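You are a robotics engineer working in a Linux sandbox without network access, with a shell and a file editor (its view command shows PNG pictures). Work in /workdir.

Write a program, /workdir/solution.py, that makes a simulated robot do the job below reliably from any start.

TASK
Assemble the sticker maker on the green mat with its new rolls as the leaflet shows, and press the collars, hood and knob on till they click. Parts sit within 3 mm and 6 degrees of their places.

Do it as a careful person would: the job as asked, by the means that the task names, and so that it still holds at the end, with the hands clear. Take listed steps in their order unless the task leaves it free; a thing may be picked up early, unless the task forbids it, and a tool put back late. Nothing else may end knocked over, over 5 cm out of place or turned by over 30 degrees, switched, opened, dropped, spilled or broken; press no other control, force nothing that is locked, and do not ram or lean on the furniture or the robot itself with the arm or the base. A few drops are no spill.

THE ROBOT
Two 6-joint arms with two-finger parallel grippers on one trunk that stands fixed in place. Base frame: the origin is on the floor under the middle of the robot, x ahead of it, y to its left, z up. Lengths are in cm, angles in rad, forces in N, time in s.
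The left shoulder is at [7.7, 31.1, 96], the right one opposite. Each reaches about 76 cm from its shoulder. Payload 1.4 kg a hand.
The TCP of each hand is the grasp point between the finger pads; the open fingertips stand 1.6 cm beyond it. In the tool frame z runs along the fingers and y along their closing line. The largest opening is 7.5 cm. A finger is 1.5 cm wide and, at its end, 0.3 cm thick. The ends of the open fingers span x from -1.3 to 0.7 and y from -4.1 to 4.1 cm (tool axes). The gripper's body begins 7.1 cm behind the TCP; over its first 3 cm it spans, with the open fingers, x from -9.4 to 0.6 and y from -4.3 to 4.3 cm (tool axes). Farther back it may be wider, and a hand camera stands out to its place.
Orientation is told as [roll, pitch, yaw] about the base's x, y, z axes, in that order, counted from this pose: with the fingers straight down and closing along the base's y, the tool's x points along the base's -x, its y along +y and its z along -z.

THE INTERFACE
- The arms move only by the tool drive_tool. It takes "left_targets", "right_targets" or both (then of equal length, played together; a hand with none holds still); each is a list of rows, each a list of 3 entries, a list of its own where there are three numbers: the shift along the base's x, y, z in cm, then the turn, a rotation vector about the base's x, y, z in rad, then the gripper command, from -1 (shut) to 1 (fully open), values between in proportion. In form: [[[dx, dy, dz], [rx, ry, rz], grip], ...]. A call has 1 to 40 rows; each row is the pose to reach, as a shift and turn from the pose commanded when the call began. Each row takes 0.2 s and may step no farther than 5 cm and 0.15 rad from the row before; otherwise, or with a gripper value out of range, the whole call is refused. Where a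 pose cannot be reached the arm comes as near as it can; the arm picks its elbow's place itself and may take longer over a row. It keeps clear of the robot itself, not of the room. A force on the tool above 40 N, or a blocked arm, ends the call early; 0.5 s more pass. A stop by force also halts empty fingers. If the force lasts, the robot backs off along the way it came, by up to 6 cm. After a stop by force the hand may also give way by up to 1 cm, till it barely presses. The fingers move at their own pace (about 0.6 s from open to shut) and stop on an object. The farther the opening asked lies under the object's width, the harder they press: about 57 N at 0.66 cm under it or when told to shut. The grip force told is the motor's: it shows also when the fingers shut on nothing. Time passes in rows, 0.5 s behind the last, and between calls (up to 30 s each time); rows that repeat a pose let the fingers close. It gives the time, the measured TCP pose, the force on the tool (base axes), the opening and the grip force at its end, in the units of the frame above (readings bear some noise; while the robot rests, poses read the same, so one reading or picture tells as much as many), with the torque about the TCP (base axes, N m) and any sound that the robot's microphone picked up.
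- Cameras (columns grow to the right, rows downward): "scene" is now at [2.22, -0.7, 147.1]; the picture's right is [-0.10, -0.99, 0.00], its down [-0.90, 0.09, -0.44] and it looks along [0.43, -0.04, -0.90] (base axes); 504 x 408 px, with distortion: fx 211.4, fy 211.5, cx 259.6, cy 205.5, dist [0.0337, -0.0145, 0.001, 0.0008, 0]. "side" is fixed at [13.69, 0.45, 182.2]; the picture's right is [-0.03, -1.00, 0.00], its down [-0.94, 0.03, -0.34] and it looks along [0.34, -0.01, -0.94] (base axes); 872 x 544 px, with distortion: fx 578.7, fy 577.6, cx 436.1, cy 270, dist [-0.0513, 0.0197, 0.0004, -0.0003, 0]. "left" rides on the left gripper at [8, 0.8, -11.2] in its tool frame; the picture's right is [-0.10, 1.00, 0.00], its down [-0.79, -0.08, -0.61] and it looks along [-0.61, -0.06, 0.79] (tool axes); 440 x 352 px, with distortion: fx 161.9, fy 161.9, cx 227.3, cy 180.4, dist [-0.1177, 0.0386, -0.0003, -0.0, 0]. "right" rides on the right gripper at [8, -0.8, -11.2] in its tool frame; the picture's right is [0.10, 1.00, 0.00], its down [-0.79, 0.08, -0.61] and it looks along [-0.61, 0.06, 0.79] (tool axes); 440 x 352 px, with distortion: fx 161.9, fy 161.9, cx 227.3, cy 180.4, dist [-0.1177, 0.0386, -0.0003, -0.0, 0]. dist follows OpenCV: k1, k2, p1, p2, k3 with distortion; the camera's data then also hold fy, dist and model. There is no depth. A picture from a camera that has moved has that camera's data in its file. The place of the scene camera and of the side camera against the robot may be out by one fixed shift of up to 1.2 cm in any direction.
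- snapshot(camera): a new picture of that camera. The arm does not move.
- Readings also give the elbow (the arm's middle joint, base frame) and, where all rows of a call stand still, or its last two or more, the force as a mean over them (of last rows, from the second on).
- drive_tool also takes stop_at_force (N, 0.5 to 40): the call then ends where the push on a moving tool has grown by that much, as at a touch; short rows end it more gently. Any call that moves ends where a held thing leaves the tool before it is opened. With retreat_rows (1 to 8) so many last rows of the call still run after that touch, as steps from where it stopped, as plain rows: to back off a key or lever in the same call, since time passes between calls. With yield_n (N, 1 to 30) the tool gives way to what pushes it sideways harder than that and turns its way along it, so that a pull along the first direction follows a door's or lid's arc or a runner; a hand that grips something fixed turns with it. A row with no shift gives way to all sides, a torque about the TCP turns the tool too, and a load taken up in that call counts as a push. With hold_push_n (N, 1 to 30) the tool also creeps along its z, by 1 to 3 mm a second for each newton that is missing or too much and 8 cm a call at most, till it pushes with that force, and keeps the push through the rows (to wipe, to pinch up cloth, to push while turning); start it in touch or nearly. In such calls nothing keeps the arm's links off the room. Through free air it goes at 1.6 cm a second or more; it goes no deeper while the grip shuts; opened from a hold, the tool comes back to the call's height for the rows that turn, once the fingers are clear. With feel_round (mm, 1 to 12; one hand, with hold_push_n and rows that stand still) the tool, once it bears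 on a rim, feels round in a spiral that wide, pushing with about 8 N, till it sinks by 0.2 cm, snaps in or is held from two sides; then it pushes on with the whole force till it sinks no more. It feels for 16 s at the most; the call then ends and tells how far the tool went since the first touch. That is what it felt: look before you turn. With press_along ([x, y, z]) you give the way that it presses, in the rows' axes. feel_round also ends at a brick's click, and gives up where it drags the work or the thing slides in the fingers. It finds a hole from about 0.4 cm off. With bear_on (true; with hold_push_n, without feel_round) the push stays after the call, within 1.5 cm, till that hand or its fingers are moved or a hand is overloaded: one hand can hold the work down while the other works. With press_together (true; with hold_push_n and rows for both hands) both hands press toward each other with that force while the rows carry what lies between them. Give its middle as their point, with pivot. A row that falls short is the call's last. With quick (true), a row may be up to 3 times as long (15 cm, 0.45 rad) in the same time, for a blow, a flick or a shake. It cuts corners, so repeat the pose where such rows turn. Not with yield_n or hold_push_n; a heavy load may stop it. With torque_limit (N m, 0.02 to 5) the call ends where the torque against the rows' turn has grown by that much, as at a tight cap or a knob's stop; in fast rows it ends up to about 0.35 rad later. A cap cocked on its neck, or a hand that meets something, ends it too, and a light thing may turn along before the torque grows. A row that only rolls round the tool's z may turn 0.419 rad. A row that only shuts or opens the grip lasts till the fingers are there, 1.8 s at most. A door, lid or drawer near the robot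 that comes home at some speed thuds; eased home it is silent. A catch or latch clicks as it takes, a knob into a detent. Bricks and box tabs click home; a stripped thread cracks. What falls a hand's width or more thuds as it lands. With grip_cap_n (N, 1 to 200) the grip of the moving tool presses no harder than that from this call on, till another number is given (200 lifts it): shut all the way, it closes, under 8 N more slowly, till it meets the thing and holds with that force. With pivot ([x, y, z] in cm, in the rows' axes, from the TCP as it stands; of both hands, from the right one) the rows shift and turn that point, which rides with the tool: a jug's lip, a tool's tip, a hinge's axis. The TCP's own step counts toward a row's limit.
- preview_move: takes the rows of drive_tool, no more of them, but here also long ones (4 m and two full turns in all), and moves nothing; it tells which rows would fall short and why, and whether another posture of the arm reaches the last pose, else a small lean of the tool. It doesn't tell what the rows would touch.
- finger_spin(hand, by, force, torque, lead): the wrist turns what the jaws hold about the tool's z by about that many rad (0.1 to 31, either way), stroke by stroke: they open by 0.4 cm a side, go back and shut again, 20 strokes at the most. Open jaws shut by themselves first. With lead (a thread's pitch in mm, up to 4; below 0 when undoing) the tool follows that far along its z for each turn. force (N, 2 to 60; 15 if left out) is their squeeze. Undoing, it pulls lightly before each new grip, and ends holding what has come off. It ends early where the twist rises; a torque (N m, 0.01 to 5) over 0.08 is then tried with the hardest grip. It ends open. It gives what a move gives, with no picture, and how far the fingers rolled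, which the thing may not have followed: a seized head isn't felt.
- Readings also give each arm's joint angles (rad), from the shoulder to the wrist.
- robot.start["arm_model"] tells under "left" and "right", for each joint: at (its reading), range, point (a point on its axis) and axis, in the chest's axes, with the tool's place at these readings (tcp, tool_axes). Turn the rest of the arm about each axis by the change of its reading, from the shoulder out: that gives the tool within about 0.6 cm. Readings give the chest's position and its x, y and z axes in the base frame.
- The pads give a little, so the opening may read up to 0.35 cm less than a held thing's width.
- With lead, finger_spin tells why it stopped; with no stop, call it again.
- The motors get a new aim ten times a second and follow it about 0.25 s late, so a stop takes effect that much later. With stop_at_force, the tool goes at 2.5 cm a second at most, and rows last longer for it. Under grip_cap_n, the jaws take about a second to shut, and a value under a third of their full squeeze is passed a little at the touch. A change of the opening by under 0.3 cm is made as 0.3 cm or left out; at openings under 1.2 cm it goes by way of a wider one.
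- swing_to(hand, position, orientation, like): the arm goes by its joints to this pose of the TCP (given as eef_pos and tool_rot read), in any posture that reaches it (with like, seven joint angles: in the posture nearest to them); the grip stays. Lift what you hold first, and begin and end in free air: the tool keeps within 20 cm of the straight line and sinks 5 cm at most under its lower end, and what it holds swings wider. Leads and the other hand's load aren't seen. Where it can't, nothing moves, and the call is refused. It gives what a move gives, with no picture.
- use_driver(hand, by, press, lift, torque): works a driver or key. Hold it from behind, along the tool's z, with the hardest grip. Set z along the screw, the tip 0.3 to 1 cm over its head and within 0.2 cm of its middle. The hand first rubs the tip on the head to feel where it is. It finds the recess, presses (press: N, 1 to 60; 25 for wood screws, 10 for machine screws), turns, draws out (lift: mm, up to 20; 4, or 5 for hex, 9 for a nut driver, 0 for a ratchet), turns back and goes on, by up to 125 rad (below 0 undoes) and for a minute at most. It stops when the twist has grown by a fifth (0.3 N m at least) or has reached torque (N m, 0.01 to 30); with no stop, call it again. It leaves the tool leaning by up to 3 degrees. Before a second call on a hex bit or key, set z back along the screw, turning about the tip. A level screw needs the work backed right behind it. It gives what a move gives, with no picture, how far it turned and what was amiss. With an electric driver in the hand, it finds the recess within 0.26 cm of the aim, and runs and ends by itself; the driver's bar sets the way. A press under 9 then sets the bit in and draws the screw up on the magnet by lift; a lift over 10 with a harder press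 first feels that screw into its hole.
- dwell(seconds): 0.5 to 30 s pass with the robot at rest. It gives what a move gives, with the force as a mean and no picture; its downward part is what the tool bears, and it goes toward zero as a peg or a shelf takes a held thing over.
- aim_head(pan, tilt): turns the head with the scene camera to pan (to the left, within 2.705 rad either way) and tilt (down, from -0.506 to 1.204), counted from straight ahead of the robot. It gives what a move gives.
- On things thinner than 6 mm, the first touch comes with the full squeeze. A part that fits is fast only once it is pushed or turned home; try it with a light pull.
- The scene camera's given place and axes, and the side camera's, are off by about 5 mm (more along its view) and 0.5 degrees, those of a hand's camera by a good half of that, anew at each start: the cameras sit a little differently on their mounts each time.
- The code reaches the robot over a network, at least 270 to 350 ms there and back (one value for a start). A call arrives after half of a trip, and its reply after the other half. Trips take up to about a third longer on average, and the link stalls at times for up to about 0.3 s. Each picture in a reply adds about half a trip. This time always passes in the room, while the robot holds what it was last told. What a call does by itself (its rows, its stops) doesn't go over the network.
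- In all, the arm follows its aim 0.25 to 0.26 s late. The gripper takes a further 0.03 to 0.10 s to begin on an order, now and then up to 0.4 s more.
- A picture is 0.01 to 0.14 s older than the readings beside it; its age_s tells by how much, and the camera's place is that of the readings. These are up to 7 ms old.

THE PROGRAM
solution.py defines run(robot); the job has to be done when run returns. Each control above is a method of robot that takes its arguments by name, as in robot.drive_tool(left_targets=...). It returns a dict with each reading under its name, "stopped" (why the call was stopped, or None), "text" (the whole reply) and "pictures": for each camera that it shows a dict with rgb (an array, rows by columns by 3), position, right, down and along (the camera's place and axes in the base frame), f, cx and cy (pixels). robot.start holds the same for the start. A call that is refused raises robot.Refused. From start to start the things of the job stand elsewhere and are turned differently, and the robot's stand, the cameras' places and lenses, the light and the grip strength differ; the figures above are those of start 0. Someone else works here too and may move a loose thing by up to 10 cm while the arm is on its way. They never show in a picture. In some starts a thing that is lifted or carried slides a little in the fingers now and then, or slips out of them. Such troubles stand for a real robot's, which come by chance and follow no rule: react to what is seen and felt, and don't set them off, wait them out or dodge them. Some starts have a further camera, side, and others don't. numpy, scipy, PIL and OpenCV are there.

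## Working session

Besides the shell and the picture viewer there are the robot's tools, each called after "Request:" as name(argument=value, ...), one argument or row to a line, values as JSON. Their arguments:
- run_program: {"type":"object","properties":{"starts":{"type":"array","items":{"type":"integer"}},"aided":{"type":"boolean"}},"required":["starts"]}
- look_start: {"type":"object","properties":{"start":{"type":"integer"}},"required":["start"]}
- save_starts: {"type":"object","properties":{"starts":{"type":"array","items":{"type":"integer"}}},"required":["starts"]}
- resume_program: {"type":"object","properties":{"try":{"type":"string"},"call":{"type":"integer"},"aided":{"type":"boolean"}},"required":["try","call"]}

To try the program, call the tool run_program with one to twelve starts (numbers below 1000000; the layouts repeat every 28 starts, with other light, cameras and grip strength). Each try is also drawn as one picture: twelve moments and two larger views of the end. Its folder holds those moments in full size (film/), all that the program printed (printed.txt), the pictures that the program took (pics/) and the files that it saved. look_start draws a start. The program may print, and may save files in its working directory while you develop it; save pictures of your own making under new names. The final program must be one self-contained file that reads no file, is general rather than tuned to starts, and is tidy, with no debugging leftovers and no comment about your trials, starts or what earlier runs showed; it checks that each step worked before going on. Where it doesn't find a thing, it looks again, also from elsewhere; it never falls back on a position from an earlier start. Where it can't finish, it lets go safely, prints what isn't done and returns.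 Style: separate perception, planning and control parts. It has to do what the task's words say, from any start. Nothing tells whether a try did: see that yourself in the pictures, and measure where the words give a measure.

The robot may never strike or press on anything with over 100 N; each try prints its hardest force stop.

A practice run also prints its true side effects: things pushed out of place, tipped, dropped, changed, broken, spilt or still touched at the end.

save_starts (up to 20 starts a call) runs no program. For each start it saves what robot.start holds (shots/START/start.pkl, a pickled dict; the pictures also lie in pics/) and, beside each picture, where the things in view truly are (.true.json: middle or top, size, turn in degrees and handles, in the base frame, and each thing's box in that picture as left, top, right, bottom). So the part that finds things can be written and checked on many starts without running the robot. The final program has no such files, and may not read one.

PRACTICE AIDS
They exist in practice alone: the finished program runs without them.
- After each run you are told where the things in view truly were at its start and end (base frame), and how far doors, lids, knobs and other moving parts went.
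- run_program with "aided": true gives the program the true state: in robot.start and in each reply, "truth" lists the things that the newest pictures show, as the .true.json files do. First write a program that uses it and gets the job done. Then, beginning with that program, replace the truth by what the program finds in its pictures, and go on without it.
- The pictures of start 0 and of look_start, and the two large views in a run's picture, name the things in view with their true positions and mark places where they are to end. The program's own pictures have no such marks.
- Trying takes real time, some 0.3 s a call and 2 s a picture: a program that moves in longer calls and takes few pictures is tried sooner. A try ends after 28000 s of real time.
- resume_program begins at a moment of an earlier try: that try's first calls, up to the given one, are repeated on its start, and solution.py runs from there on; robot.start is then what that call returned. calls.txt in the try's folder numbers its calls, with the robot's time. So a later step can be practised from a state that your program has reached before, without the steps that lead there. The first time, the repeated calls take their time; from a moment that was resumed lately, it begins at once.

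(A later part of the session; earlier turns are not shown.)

View /workdir/runs/056_start88/film.png

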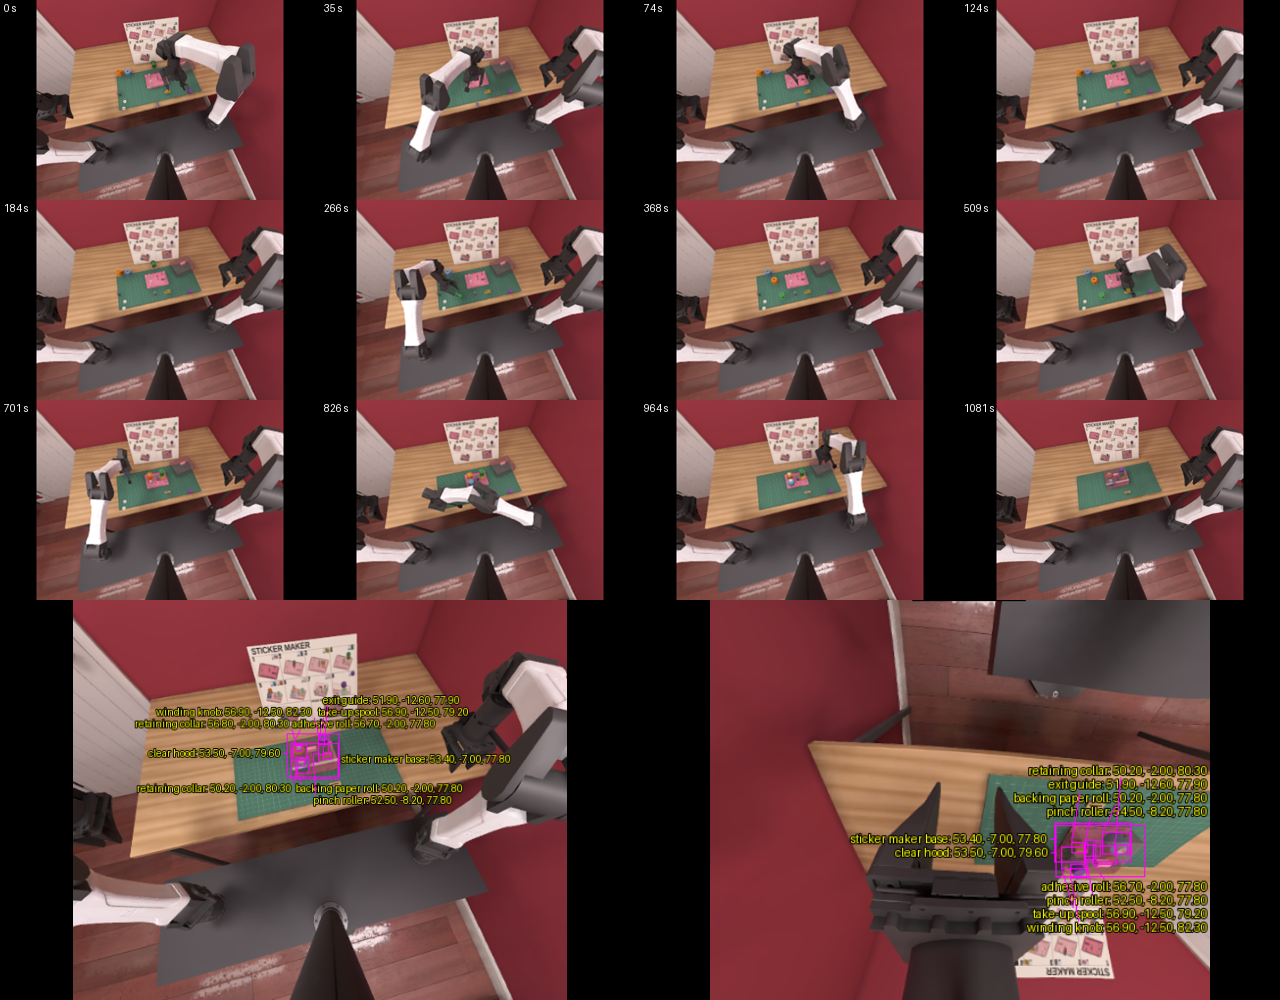

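```bash
cd /workdir; sed -n 1160,1173p solution.py; sed -n 2128,2290p solution.py
```

```text
# The seat is in the base's frame. At entry above it the part meets its pin, and above clear it
# is free of its neighbours too.
Step = namedtuple('Step', 'kind seat entry clear clicks')
STEPS = ([Step('roller', flat_pose(p.x, p.y, PLATE_TOP), 3.35, 3.8, False) for p in ROLLER_PINS]
         + [Step('guide', flat_pose(SLOT.x, SLOT.y, PLATE_TOP), 1.08, 1.08, False),
            Step('spool', flat_pose(SPOOL_PIN.x, SPOOL_PIN.y, PLATE_TOP), 2.55, 2.65, False)]
         + [Step(kind, flat_pose(s.x, s.y, PLATE_TOP), 3.85, 3.85, False)
            for kind, s in zip(('adhesive roll', 'backing roll'), SPINDLES)]
         + [Step('collar', flat_pose(s.x, s.y, s.high), .85, .85, True) for s in SPINDLES]
         + [Step('hood', flat_pose(0, 0, PLATE_TOP), .7, 1.3, True),
            Step('knob', flat_pose(SPOOL_PIN.x, SPOOL_PIN.y, PLATE_TOP + SPOOL_STUB.low), 1., 1., True)])

CLICKING = {step.kind for step in STEPS if step.clicks}
            lead = goal * arm.lean(goal - lead)
            if self.has_clicked() or self.offset_from(start)[1] < -deepest:
                break
        arm.lean(-lead)

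    def feel_on(self, step, seat):
        """Sets the held part on the tip of its pin, again and again till it sinks; tells whether it has.

        The joints have play, so only a picture at the touch tells where the part is.
        """
        base, load, pressed = self.scene.base, self.load, False
        for looks_left in range(8, -1, -1):
            self.refit(base, self.look())
            beside, height = self.offset_from(base.frame @ seat)
            if height < step.entry - .25 or not looks_left:
                break
            aim = load.aim(base.frame @ seat)
            askew = abs(twist_between(aim, self.arm.pose @ load.frame)[5]) > .035 and step.kind == 'guide'
            pressed = self.offset_from(aim)[0] < .2 and height < step.entry + .35 and not (pressed or askew)
            if pressed:
                self.press((1.5, 2.7, 4), .35)
                load.misses += 1
            else:
                self.arm.peck(self.tool_for(aim), np.clip(height - step.entry - .12, 0, .3), step.kind not in LARGE)
            if step.clicks and self.has_clicked():
                return True
        sunk = height < step.entry - .25 and beside < (.5 if load.misses > 2 else .35)
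        if sunk and load.misses > 2:
            load.trust_seat(self.arm.pose, base.frame @ seat)
        return sunk

    def thread(self, step, seat):
        """Gets the held part's bore over its pin; the seat is given in the base's frame."""
        base = self.scene.base
        for _ in range(self.load.patience + 1):
            if self.arm.settle(self.tool_for(base.frame @ seat, step.clear + 1.1), .15, 3) > .7:
                raise Mishap('the hand does not get to the place of the %s' % step.kind)
            self.refit(base, self.look())
            for height in (step.clear + .65, step.clear + .25, step.entry - .4):
                self.sink_to(base.frame @ seat, height)
            if self.feel_on(step, seat):
                return
            self.rise(1.5 + step.clear - step.entry)
        raise Mishap('the %s does not go onto its place' % step.kind)

    def lower_onto(self, step, seat):
        for height in np.linspace(self.offset_from(seat)[1], 0, int(step.entry / 1.3) + 2)[1:]:
            self.sink_to(seat, height)

    def leave_on(self, step, load):
        load.part.frame, load.part.seat, load.part.held = None, step.seat, False
        self.let_go(load)

    def click_home(self, step, seat):
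        """Presses a threaded part until its click is heard; tells whether it was."""
        for _ in range(3):
            if not self.has_clicked():
                self.lower_onto(step, seat)
            if not self.has_clicked():
                self.press(PRESS_FORCES)
            if self.has_clicked():
                return True
            self.look()
        return False

    def slide_home(self, step, seat):
        """Takes a threaded part down and lets go; tells whether it is seen to sit."""
        arm, load = self.arm, self.load
        for force in (3, 7, 11):
            self.lower_onto(step, seat)
            if self.offset_from(seat)[1] > .15:
                self.press([force])
            self.leave_on(step, load)
            gap = self.gap_under(load.part, self.look())
            if gap < .25:
                return True
            arm.settle(shifted(seat, gap * UP) @ inverse(load.frame), .12, 4)
            arm.set_opening(0)
            arm.load, load.part.seat, load.part.held = load, None, True
            self.check_grip()
        return False

    def fit(self, step, seat):
        """Puts the held part on its seat, which is given in the base's frame.

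        A part that has clicked is left there, whatever else has gone amiss.
        """
        base, load = self.scene.base, self.load
        self.go_above(self.tool_for(base.frame @ seat), step.clear + 1.5)
        if self.refit(base, self.look()) > 1:
            raise Mishap('the base has shifted')
        load.tries, load.clicks = load.tries + 1, self.arm.clicks
        try:
            self.thread(step, seat)
            if not (self.click_home if step.clicks else self.slide_home)(step, base.frame @ seat):
                raise Mishap('the %s does not go home' % step.kind)
        finally:
            if step.clicks and self.arm.clicks > load.clicks:
                self.leave_on(step, load)
        if step.kind == 'guide':
            self.check_guide(load.part)

    def check_guide(self, guide):
        """The guide may lean in its slot, which does not show from every side."""
        seat, frame = guide.seat, self.scene.frame_of(guide)
        self.scene.lose(guide)
        self.look_around(self.arm, frame[:3, 3], 20)
        fit = refined(guide.shape, frame, self.scene.views[guide.valid_from:], self.scene.things())
        if fit.support < .42 and self.scene.find(guide) and tilt_of(guide.frame) > .15:
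            raise Mishap('the guide leans in its slot')
        guide.frame, guide.seat = None, seat

    def gap_under(self, part, view):
        """How high a part is seen to stand above its seat."""
        seat, others = self.scene.frame_of(part), without_hood(self.scene.things(part))
        doubt = [.07, .07, .3, .02, .02, .02]
        fits = [fit_edges(part.shape, shifted(seat, gap * UP), [view], doubt, others, (4, 3, 2, 1.5, 1.5))
                for gap in (0, .6, 1.2, 1.8, 2.4, 3.)]
        fit = max(fits, key=lambda fit: fit.support + .1 * (fit is fits[0]))
        if fit.support < .25:
            self.scene.lose(part)
            raise Mishap('the %s does not sit in its place' % part.kind)
        return fit.frame[2, 3] - seat[2, 3]

    def set_aside(self):
        """Puts the held part down on a free spot of the mat, at worst just as it hangs in the fingers.

        While the base is lost, only the spot that the part came from is known to be free.
        """
        part, here = self.load.part, self.arm.pose @ self.load.frame
        if self.scene.base.lost:
            return self.put_down(self.load.origin)
        frames, costs = relay_poses(self.scene, part, here[:3, 3], False)
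        choices = [lookalikes(part.kind, frame) for frame in [self.load.origin, *frames]]
        costs = np.repeat([3., *costs], [len(choice) for choice in choices])
        frame = plan_held(self.scene, part, np.concatenate(choices), self.arm, self.load.hold, costs)
        if frame is None:
            turns = about(2, np.radians([0, -30, 30])) @ here[:3, :3]
            things = self.scene.things() + self.scene.furniture
            frames, costs = free_poses(part.kind, turns, things, 20, 4., here[:3, 3])
            frame = plan_held(self.scene, part, frames, self.arm, self.load.hold, costs) if len(frames) else None
        self.put_down(self.load.origin if frame is None else frame)

    def recover(self):
        """Gets the hand clear after a mishap, with the part still in it if it has not slipped out."""
        if self.arm is None:
            return
        self.arm.shunned.append(self.arm.pose)
        for attempt in range(4):
            try:
                self.check_grip()
                if self.load and attempt > 1:
                    self.scene.lose(self.load.part, self.arm.pose[:3, 3])
                    self.arm.load = None
                if not self.load and self.arm.grip < -.99:
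                    self.arm.set_opening(max(self.arm.width, 1.) + 2 * FINGER_GAP)
                least = 5. if self.load and self.load.tries else 1.
                self.arm.move(raised(self.arm.pose, self.balls(), self.scene.obstacles(), least), 2.)
                return
            except Mishap as mishap:
                print('Note: %s.' % mishap)
```

Request:
run_program(
  starts=[89,90,91,92,93,94,95,96,97,98,99,100],
)

```text
start 89: the program ran to its end; ended at 990 s after 523 calls; force stops 0; side effects: none; picture: runs/057_start89/film.png
truly, at the start (base frame, cm): sticker maker base middle [48.7, 0.0, 77.8], turned 25.0 degrees; adhesive roll middle [38.5, 22.1, 76.8], turned -105.0 degrees; pinch roller middle [57.9, 16.8, 75.0], turned 88.0 degrees; backing paper roll middle [30.4, 26.0, 76.8], turned -175.0 degrees; pinch roller middle [48.0, 33.5, 75.0], turned 12.0 degrees; take-up spool middle [23.7, 6.3, 78.2], turned 113.0 degrees; exit guide middle [28.9, -8.0, 76.9], turned -89.0 degrees; retaining collar middle [53.3, 28.9, 75.4], turned -111.0 degrees; retaining collar middle [34.3, 16.1, 75.4], turned -104.0 degrees; clear hood middle [43.7, -20.8, 78.5], turned -167.0 degrees; winding knob middle [28.9, -13.6, 75.8], turned -74.0 degrees; green project board middle [39.3, -1.9, 74.9], turned -89.0 degrees; sticker maker leaflet middle [73.7, -3.3, 87.3], turned -88.0 degrees
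truly, at the end (base frame, cm): sticker maker base middle [43.4, 2.3, 77.8], turned 25.0 degrees; adhesive roll middle [37.4, 3.2, 77.8], turned -121.0 degrees; pinch roller middle [44.8, 1.8, 77.8], turned -51.0 degrees; backing paper roll middle [40.2, -2.8, 77.8], turned 138.0 degrees; pinch roller middle [44.0, 3.7, 77.8], turned 159.0 degrees; take-up spool middle [46.9, 7.7, 79.2], turned 174.0 degrees; exit guide middle [49.1, 3.2, 77.9], turned -155.0 degrees; retaining collar middle [40.2, -2.8, 80.3], turned -152.0 degrees; retaining collar middle [37.4, 3.2, 80.3], turned -119.0 degrees; clear hood middle [43.3, 2.3, 79.6], turned 25.0 degrees; winding knob middle [46.9, 7.7, 82.3], turned -46.0 degrees
The adhesive roll is no longer where it was.
The roller is no longer where it was.
Note: the roller has been moved.
The adhesive roll has slid in the fingers.
The sticker maker is assembled.

start 90: the program ran to its end; ended at 830 s after 457 calls; force stops 0; side effects: none; picture: runs/057_start90/film.png
truly, at the start (base frame, cm): sticker maker base middle [56.7, 6.9, 77.8], turned 177.0 degrees; adhesive roll middle [67.0, 25.3, 76.6], turned 108.0 degrees; pinch roller middle [61.0, 18.6, 76.8], turned -120.0 degrees; backing paper roll middle [34.8, 34.7, 76.8], turned -2.0 degrees; pinch roller middle [52.6, 17.6, 76.8], turned -115.0 degrees; take-up spool middle [34.7, 24.6, 78.2], turned -155.0 degrees; exit guide middle [39.1, 2.3, 76.9], turned -91.0 degrees; retaining collar middle [47.8, 40.3, 75.4], turned -125.0 degrees; retaining collar middle [51.5, 26.0, 75.4], turned 30.0 degrees; clear hood middle [54.7, -16.5, 78.5], turned -108.0 degrees; winding knob middle [38.6, 15.4, 75.8], turned -129.0 degrees;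 green project board middle [49.8, 8.1, 74.9], turned -91.0 degrees
truly, at the end (base frame, cm): sticker maker base middle [54.4, 7.6, 77.8], turned 177.0 degrees; adhesive roll middle [59.2, 4.0, 77.8], turned 89.0 degrees; pinch roller middle [53.3, 8.7, 77.8], turned 167.0 degrees; backing paper roll middle [59.6, 10.6, 77.8], turned -110.0 degrees; pinch roller middle [53.3, 6.5, 77.8], turned -164.0 degrees; take-up spool middle [48.8, 4.5, 79.2], turned -168.0 degrees; exit guide middle [49.0, 9.4, 77.9], turned 176.0 degrees; retaining collar middle [59.7, 10.5, 80.3], turned -131.0 degrees; retaining collar middle [59.3, 3.9, 80.3], turned 40.0 degrees; clear hood middle [54.5, 7.5, 79.6], turned 177.0 degrees; winding knob middle [48.8, 4.5, 82.3], turned -135.0 degrees
Note: the left hand was stopped (stopped in row 7 (left hand): the held thing left the tool; the commanded pose is now the measured one).
Note: the base slipped out of the fingers.
The sticker maker is assembled.

start 91: the program ran to its end; ended at 618 s after 342 calls; force stops 0; side effects: none; picture: runs/057_start91/film.png
truly, at the start (base frame, cm): sticker maker base middle [48.3, -1.5, 77.8], turned -89.0 degrees; adhesive roll middle [28.8, 22.7, 76.8], turned -124.0 degrees; pinch roller middle [36.0, 25.1, 76.8], turned -92.0 degrees; backing paper roll middle [55.1, 24.6, 76.8], turned -88.0 degrees; pinch roller middle [59.0, 6.6, 76.8], turned 174.0 degrees; take-up spool middle [29.4, 11.5, 78.2], turned 166.0 degrees; exit guide middle [34.5, -7.8, 76.9], turned -89.0 degrees; retaining collar middle [29.9, 5.9, 75.4], turned -78.0 degrees; retaining collar middle [58.1, 19.1, 75.4], turned 43.0 degrees; clear hood middle [52.2, -25.0, 78.5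], turned 95.0 degrees; winding knob middle [33.9, -24.2, 75.8], turned -175.0 degrees; green project board middle [44.9, -1.6, 74.9], turned -89.0 degrees
truly, at the end (base frame, cm): sticker maker base middle [48.1, -1.6, 77.8], turned -89.0 degrees; adhesive roll middle [51.2, 3.5, 77.8], turned -23.0 degrees; pinch roller middle [49.2, -2.7, 77.8], turned -126.0 degrees; backing paper roll middle [44.7, 3.3, 77.8], turned -118.0 degrees; pinch roller middle [47.1, -2.8, 77.8], turned -158.0 degrees; take-up spool middle [51.6, -6.9, 79.2], turned 102.0 degrees; exit guide middle [46.5, -7.2, 77.9], turned -89.0 degrees; retaining collar middle [44.7, 3.4, 80.3], turned -64.0 degrees; retaining collar middle [51.3, 3.5, 80.3], turned 31.0 degrees; clear hood middle [48.1, -1.5, 79.6], turned -89.0 degrees; winding knob middle [51.6, -6.9, 82.3], turned -162.0 degrees
The sticker maker is assembled.

start 92: the program ran to its end; ended at 708 s after 392 calls; force stops 0; side effects: none; picture: runs/057_start92/film.png
truly, at the start (base frame, cm): sticker maker base middle [55.1, 4.3, 77.8], turned -121.0 degrees; adhesive roll middle [56.9, 27.8, 76.8], turned -91.0 degrees; pinch roller middle [38.3, 22.9, 76.8], turned 126.0 degrees; backing paper roll middle [32.1, 9.5, 76.8], turned -2.0 degrees; pinch roller middle [38.6, 29.0, 76.8], turned 43.0 degrees; take-up spool middle [33.7, -21.7, 78.2], turned -79.0 degrees; exit guide middle [34.3, -2.8, 76.9], turned -91.0 degrees; retaining collar middle [37.2, 16.0, 75.4], turned 40.0 degrees; retaining collar middle [34.2, 24.8, 75.4], turned 170.0 degrees; clear hood middle [50.5, -19.3, 78.5], turned -91.0 degrees; winding knob middle [34.4, -11.5, 75.8], turned -148.0 degrees;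 green project board middle [44.9, 3.0, 74.9], turned -91.0 degrees
truly, at the end (base frame, cm): sticker maker base middle [48.9, 7.0, 77.8], turned -121.0 degrees; adhesive roll middle [54.4, 9.5, 77.8], turned -110.0 degrees; pinch roller middle [49.3, 5.4, 77.8], turned 111.0 degrees; backing paper roll middle [48.8, 13.1, 77.8], turned 27.0 degrees; pinch roller middle [47.4, 6.5, 77.8], turned 11.0 degrees; take-up spool middle [49.0, 0.6, 79.2], turned -56.0 degrees; exit guide middle [44.7, 3.1, 77.9], turned -121.0 degrees; retaining collar middle [54.4, 9.6, 80.3], turned 18.0 degrees; retaining collar middle [48.8, 13.0, 80.3], turned 163.0 degrees; clear hood middle [49.0, 7.0, 79.6], turned -122.0 degrees; winding knob middle [49.0, 0.6, 82.3], turned -124.0 degrees
The collar is no longer where it was.
Note: the collar has been moved.
The sticker maker is assembled.

start 93: the program ran to its end; ended at 698 s after 386 calls; force stops 0; side effects: none; picture: runs/057_start93/film.png
truly, at the start (base frame, cm): sticker maker base middle [58.2, 6.1, 77.8], turned -92.0 degrees; adhesive roll middle [59.3, 34.4, 76.8], turned -93.0 degrees; pinch roller middle [41.0, 21.2, 76.8], turned 120.0 degrees; backing paper roll middle [51.6, 23.0, 76.8], turned 26.0 degrees; pinch roller middle [49.1, 31.3, 76.8], turned 121.0 degrees; take-up spool middle [43.0, 7.7, 78.2], turned -27.0 degrees; exit guide middle [44.0, 0.7, 76.9], turned -92.0 degrees; retaining collar middle [43.8, 16.5, 75.4], turned 158.0 degrees; retaining collar middle [42.3, 30.3, 75.4], turned -144.0 degrees; clear hood middle [62.2, -19.0, 78.5], turned -138.0 degrees; winding knob middle [71.6, 3.6, 75.5], turned -118.0 degrees; green project board middle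 [54.7, 6.3, 74.9], turned -92.0 degrees
truly, at the end (base frame, cm): sticker maker base middle [60.8, 18.8, 77.8], turned -98.0 degrees; adhesive roll middle [64.9, 23.3, 77.8], turned -100.0 degrees; pinch roller middle [59.7, 17.8, 77.8], turned 114.0 degrees; backing paper roll middle [58.3, 24.3, 77.8], turned 34.0 degrees; pinch roller middle [61.7, 17.5, 77.8], turned 87.0 degrees; take-up spool middle [63.4, 12.9, 79.2], turned -7.0 degrees; exit guide middle [58.5, 13.6, 77.9], turned -99.0 degrees; retaining collar middle [64.9, 23.3, 80.3], turned 144.0 degrees; retaining collar middle [58.3, 24.3, 80.3], turned -145.0 degrees; clear hood middle [60.9, 18.8, 79.6], turned -98.0 degrees; winding knob middle [71.6, 3.6, 75.5], turned -118.0 degrees
Note: the left hand was stopped (stopped in row 10 (left hand): the held thing left the tool; the commanded pose is now the measured one).
Note: the base slipped out of the fingers.
Cannot go on: there is no way to take the knob to its place.
Not fitted: knob.

start 94: the program ran to its end; ended at 762 s after 412 calls; force stops 0; side effects: none; picture: runs/057_start94/film.png
truly, at the start (base frame, cm): sticker maker base middle [58.0, -8.1, 77.8], turned 100.0 degrees; adhesive roll middle [45.4, 24.0, 76.8], turned 179.0 degrees; pinch roller middle [39.9, 23.2, 76.8], turned 39.0 degrees; backing paper roll middle [56.9, 24.6, 76.8], turned -77.0 degrees; pinch roller middle [50.1, 16.8, 76.8], turned 123.0 degrees; take-up spool middle [37.1, 3.0, 78.2], turned 44.0 degrees; exit guide middle [39.4, -14.3, 76.9], turned -90.0 degrees; retaining collar middle [59.7, 15.7, 75.4], turned 11.0 degrees; retaining collar middle [43.5, 14.3, 75.4], turned -76.0 degrees; clear hood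 middle [57.3, -33.1, 78.5], turned 115.0 degrees; winding knob middle [36.5, -30.6, 75.8], turned -109.0 degrees; green project board middle [49.8, -8.3, 74.9], turned -90.0 degrees
truly, at the end (base frame, cm): sticker maker base middle [53.5, -2.5, 77.8], turned 99.0 degrees; adhesive roll middle [51.1, -8.0, 77.8], turned 165.0 degrees; pinch roller middle [54.3, -1.2, 77.8], turned 41.0 degrees; backing paper roll middle [57.6, -6.9, 77.8], turned -79.0 degrees; pinch roller middle [52.2, -1.5, 77.8], turned 128.0 degrees; take-up spool middle [49.2, 2.3, 79.2], turned 52.0 degrees; exit guide middle [54.0, 3.3, 77.9], turned -81.0 degrees; retaining collar middle [57.5, -6.9, 80.3], turned -21.0 degrees; retaining collar middle [51.0, -8.0, 80.3], turned -81.0 degrees; clear hood middle [53.5, -2.5, 79.6], turned 99.0 degrees; winding knob middle [49.2, 2.3, 82.3], turned -73.0 degrees
The guide has slid in the fingers.
The sticker maker is assembled.

start 95: the program ran to its end; ended at 788 s after 437 calls; force stops 0; side effects: none; picture: runs/057_start95/film.png
truly, at the start (base frame, cm): sticker maker base middle [43.7, 4.6, 77.8], turned -90.0 degrees; adhesive roll middle [55.9, 31.2, 76.8], turned -30.0 degrees; pinch roller middle [35.0, 36.5, 76.8], turned 179.0 degrees; backing paper roll middle [24.7, 33.4, 76.8], turned 93.0 degrees; pinch roller middle [42.7, 29.6, 76.8], turned 131.0 degrees; take-up spool middle [25.7, -8.1, 78.2], turned -14.0 degrees; exit guide middle [29.8, -1.5, 76.9], turned -90.0 degrees; retaining collar middle [32.3, 24.8, 75.4], turned 76.0 degrees; retaining collar middle [34.2, 18.4, 75.4], turned 119.0 degrees; clear hood middle [46.4, -17.5, 78.5], turned -90.0 degrees; winding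 knob middle [33.0, -7.4, 75.8], turned 52.0 degrees; green project board middle [40.2, 4.6, 74.9], turned -90.0 degrees
truly, at the end (base frame, cm): sticker maker base middle [43.7, 4.6, 77.8], turned -89.0 degrees; adhesive roll middle [47.0, 9.7, 77.8], turned -66.0 degrees; pinch roller middle [42.7, 3.4, 77.8], turned 171.0 degrees; backing paper roll middle [40.3, 9.6, 77.8], turned 87.0 degrees; pinch roller middle [44.8, 3.5, 77.8], turned 107.0 degrees; take-up spool middle [47.2, -0.9, 79.2], turned 15.0 degrees; exit guide middle [42.1, -1.0, 77.9], turned -89.0 degrees; retaining collar middle [40.4, 9.6, 80.3], turned 61.0 degrees; retaining collar middle [47.0, 9.7, 80.3], turned 111.0 degrees; clear hood middle [43.7, 4.6, 79.6], turned -89.0 degrees; winding knob middle [47.2, -0.9, 82.3], turned 45.0 degrees
The sticker maker is assembled.

start 96: the program ran to its end; ended at 3386 s after 1897 calls; force stops 0; side effects: none; picture: runs/057_start96/film.png
truly, at the start (base frame, cm): sticker maker base middle [43.5, -2.0, 77.8], turned -90.0 degrees; adhesive roll middle [30.8, 21.9, 76.8], turned -153.0 degrees; pinch roller middle [36.9, 12.4, 76.8], turned 127.0 degrees; backing paper roll middle [44.2, 11.9, 76.8], turned -64.0 degrees; pinch roller middle [25.4, -3.8, 76.8], turned 76.0 degrees; take-up spool middle [54.3, 4.5, 78.2], turned 165.0 degrees; exit guide middle [29.5, -8.0, 76.9], turned -90.0 degrees; retaining collar middle [29.6, 2.9, 75.4], turned -174.0 degrees; retaining collar middle [49.1, 27.5, 75.4], turned 117.0 degrees; clear hood middle [44.0, -22.3, 78.5], turned 6.0 degrees; winding knob middle [23.4, 7.5, 75.6], turned 107.0 degrees; green project board middle [40.0, -2.0, 74.9],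 turned -90.0 degrees
truly, at the end (base frame, cm): sticker maker base middle [43.7, -1.9, 77.8], turned -89.0 degrees; adhesive roll middle [46.9, 3.2, 77.8], turned 133.0 degrees; pinch roller middle [42.7, -3.1, 77.8], turned 166.0 degrees; backing paper roll middle [40.4, 3.0, 77.8], turned -42.0 degrees; pinch roller middle [44.8, -3.1, 77.8], turned 63.0 degrees; take-up spool middle [47.3, -7.3, 79.2], turned 159.0 degrees; exit guide middle [42.3, -7.5, 77.9], turned -89.0 degrees; retaining collar middle [40.3, 3.0, 80.3], turned -158.0 degrees; retaining collar middle [46.9, 3.2, 80.3], turned 84.0 degrees; clear hood middle [43.7, -1.9, 79.6], turned -89.0 degrees; winding knob middle [42.1, -18.0, 75.8], turned -75.0 degrees
Note: the left hand was stopped (stopped in row 36 (left hand): the held thing left the tool; the commanded pose is now the measured one).
Note: the knob slipped out of the fingers.
The roller is no longer where it was.
Note: the roller has been moved.
Note: the left hand was stopped (stopped in row 6 (left hand): the held thing left the tool; the commanded pose is now the measured one).
Note: the adhesive roll slipped out of the fingers.
Note: the knob does not go onto its place.
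Note: the knob does not go onto its place.
Note: the knob does not go onto its place.
Note: the knob does not go onto its place.
Note: the knob does not go onto its place.
The knob has slid in the fingers.
Note: the knob does not go onto its place.
Note: the knob is not where it was.
The knob has slid in the fingers.
Note: the knob does not go onto its place.
Note: the knob does not go onto its place.
Note: the knob does not go onto its place.
Note: the knob does not go onto its place.
Note: the knob does not go onto its place.
Note: the knob does not go onto its place.
The knob has slid in the fingers.
Note: the knob does not go onto its place.
Cannot go on: too much went amiss.
Not fitted: knob.

start 97: the program ran to its end; ended at 794 s after 430 calls; force stops 0; side effects: none; picture: runs/057_start97/film.png
truly, at the start (base frame, cm): sticker maker base middle [54.0, -1.7, 77.8], turned 110.0 degrees; adhesive roll middle [43.0, 32.0, 76.6], turned 84.0 degrees; pinch roller middle [54.6, 26.7, 76.8], turned 146.0 degrees; backing paper roll middle [46.0, 15.3, 76.8], turned -2.0 degrees; pinch roller middle [31.6, -12.2, 76.8], turned 109.0 degrees; take-up spool middle [29.6, 14.2, 78.2], turned 51.0 degrees; exit guide middle [34.5, -8.0, 76.9], turned -90.0 degrees; retaining collar middle [60.1, 19.9, 75.4], turned -82.0 degrees; retaining collar middle [51.3, 21.2, 75.4], turned -28.0 degrees; clear hood middle [49.4, -28.2, 78.5], turned 80.0 degrees; winding knob middle [28.3, -18.1, 75.5], turned -37.0 degrees; green project board middle [45.0, -2.0, 74.9], turned -90.0 degrees
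truly, at the end (base frame, cm): sticker maker base middle [54.1, -1.8, 77.8], turned 111.0 degrees; adhesive roll middle [52.7, -7.7, 77.8], turned -72.0 degrees; pinch roller middle [54.7, -0.3, 77.8], turned 171.0 degrees; backing paper roll middle [58.9, -5.4, 77.8], turned -30.0 degrees; pinch roller middle [52.7, -1.1, 77.8], turned 98.0 degrees; take-up spool middle [49.0, 2.1, 79.2], turned 56.0 degrees; exit guide middle [53.6, 4.0, 77.9], turned -69.0 degrees; retaining collar middle [52.7, -7.7, 80.3], turned -137.0 degrees; retaining collar middle [58.9, -5.4, 80.3], turned -108.0 degrees; clear hood middle [54.1, -1.8, 79.6], turned 110.0 degrees; winding knob middle [49.0, 2.1, 82.3], turned -75.0 degrees
The sticker maker is assembled.

start 98: the program ran to its end; ended at 612 s after 330 calls; force stops 0; side effects: none; picture: runs/057_start98/film.png
truly, at the start (base frame, cm): sticker maker base middle [47.3, -14.0, 77.8], turned -89.0 degrees; adhesive roll middle [45.2, 15.1, 76.8], turned -11.0 degrees; pinch roller middle [33.4, -12.0, 76.8], turned -2.0 degrees; backing paper roll middle [53.3, 8.9, 76.8], turned 27.0 degrees; pinch roller middle [38.4, 16.2, 76.8], turned -152.0 degrees; take-up spool middle [28.4, -21.8, 78.2], turned 77.0 degrees; exit guide middle [33.4, -20.3, 76.9], turned -89.0 degrees; retaining collar middle [52.2, 17.1, 75.4], turned 77.0 degrees; retaining collar middle [32.1, -15.5, 75.4], turned 2.0 degrees; clear hood middle [53.0, -32.9, 78.5], turned -9.0 degrees; winding knob middle [28.2, -28.6, 75.8], turned 90.0 degrees; green project board middle [43.8, -14.1, 74.9], turned -89.0 degrees
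truly, at the end (base frame, cm): sticker maker base middle [47.2, -14.0, 77.8], turned -89.0 degrees; adhesive roll middle [50.4, -9.0, 77.8], turned -23.0 degrees; pinch roller middle [48.4, -15.1, 77.8], turned -22.0 degrees; backing paper roll middle [43.8, -9.1, 77.8], turned 14.0 degrees; pinch roller middle [46.2, -15.3, 77.8], turned 157.0 degrees; take-up spool middle [50.8, -19.4, 79.2], turned 43.0 degrees; exit guide middle [45.8, -19.7, 77.9], turned -87.0 degrees; retaining collar middle [43.8, -9.1, 80.3], turned 50.0 degrees; retaining collar middle [50.4, -8.9, 80.3], turned -43.0 degrees; clear hood middle [47.3, -14.0, 79.6], turned -89.0 degrees; winding knob middle [50.8, -19.4, 82.3], turned 76.0 degrees; green project board middle [43.8, -14.1, 74.9], turned -89.0 degrees
The sticker maker is assembled.

start 99: the program ran to its end; ended at 864 s after 472 calls; force stops 0; side effects: none; picture: runs/057_start99/film.png
truly, at the start (base frame, cm): sticker maker base middle [48.6, 3.4, 77.8], turned -91.0 degrees; adhesive roll middle [62.6, 26.1, 76.6], turned -61.0 degrees; pinch roller middle [63.6, 11.5, 75.0], turned -102.0 degrees; backing paper roll middle [62.1, 1.7, 76.6], turned -25.0 degrees; pinch roller middle [38.9, 13.9, 76.8], turned -123.0 degrees; take-up spool middle [34.6, 29.6, 78.2], turned 86.0 degrees; exit guide middle [34.5, -2.2, 76.9], turned -91.0 degrees; retaining collar middle [28.7, 14.7, 75.0], turned -140.0 degrees; retaining collar middle [34.0, 14.8, 75.4], turned 105.0 degrees; clear hood middle [56.3, -18.0, 78.5], turned -100.0 degrees; winding knob middle [35.0, -23.7, 75.8], turned 41.0 degrees; green project board middle [45.2, 3.5, 74.9], turned -91.0 degrees
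truly, at the end (base frame, cm): sticker maker base middle [48.6, 3.4, 77.8], turned -91.0 degrees; adhesive roll middle [52.0, 8.4, 77.8], turned -91.0 degrees; pinch roller middle [49.6, 2.2, 77.8], turned 127.0 degrees; backing paper roll middle [45.5, 8.5, 77.8], turned 0.0 degrees; pinch roller middle [47.6, 2.2, 77.8], turned -98.0 degrees; take-up spool middle [51.8, -2.1, 79.2], turned 92.0 degrees; exit guide middle [46.9, -2.1, 77.9], turned -91.0 degrees; retaining collar middle [52.0, 8.3, 80.3], turned 130.0 degrees; retaining collar middle [45.5, 8.5, 80.3], turned 104.0 degrees; clear hood middle [48.6, 3.4, 79.6], turned -91.0 degrees; winding knob middle [51.8, -2.1, 82.3], turned 59.0 degrees
The backing roll is no longer where it was.
Note: there is no room to take the collar as it lies.
The sticker maker is assembled.

start 100: the program ran to its end; ended at 835 s after 466 calls; force stops 0; side effects: none; picture: runs/057_start100/film.png
truly, at the start (base frame, cm): sticker maker base middle [48.5, -12.0, 77.8], turned -90.0 degrees; adhesive roll middle [48.7, 8.6, 76.8], turned 140.0 degrees; pinch roller middle [58.9, -2.2, 76.8], turned 32.0 degrees; backing paper roll middle [62.4, 6.4, 76.5], turned -124.0 degrees; pinch roller middle [55.3, 10.6, 76.8], turned -101.0 degrees; take-up spool middle [29.1, -36.7, 78.2], turned 12.0 degrees; exit guide middle [34.5, -18.0, 76.9], turned -90.0 degrees; retaining collar middle [39.2, 14.6, 75.4], turned -118.0 degrees; retaining collar middle [42.8, 18.9, 75.4], turned -2.0 degrees; clear hood middle [51.1, -37.1, 78.5], turned -143.0 degrees; winding knob middle [29.8, -23.7, 75.8], turned -54.0 degrees; green project board middle [45.0, -12.0, 74.9], turned -90.0 degrees
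truly, at the end (base frame, cm): sticker maker base middle [48.4, -12.1, 77.8], turned -90.0 degrees; adhesive roll middle [51.6, -7.0, 77.8], turned 139.0 degrees; pinch roller middle [49.4, -13.3, 77.8], turned 25.0 degrees; backing paper roll middle [45.0, -7.0, 77.8], turned -132.0 degrees; pinch roller middle [47.3, -13.2, 77.8], turned -139.0 degrees; take-up spool middle [51.8, -17.5, 79.2], turned 8.0 degrees; exit guide middle [46.8, -17.6, 77.9], turned -90.0 degrees; retaining collar middle [51.7, -7.0, 80.3], turned -147.0 degrees; retaining collar middle [45.1, -7.0, 80.3], turned -22.0 degrees; clear hood middle [48.4, -12.0, 79.6], turned -90.0 degrees; winding knob middle [51.8, -17.5, 82.3], turned -51.0 degrees
Note: the guide leans in its slot.
The sticker maker is assembled.
```

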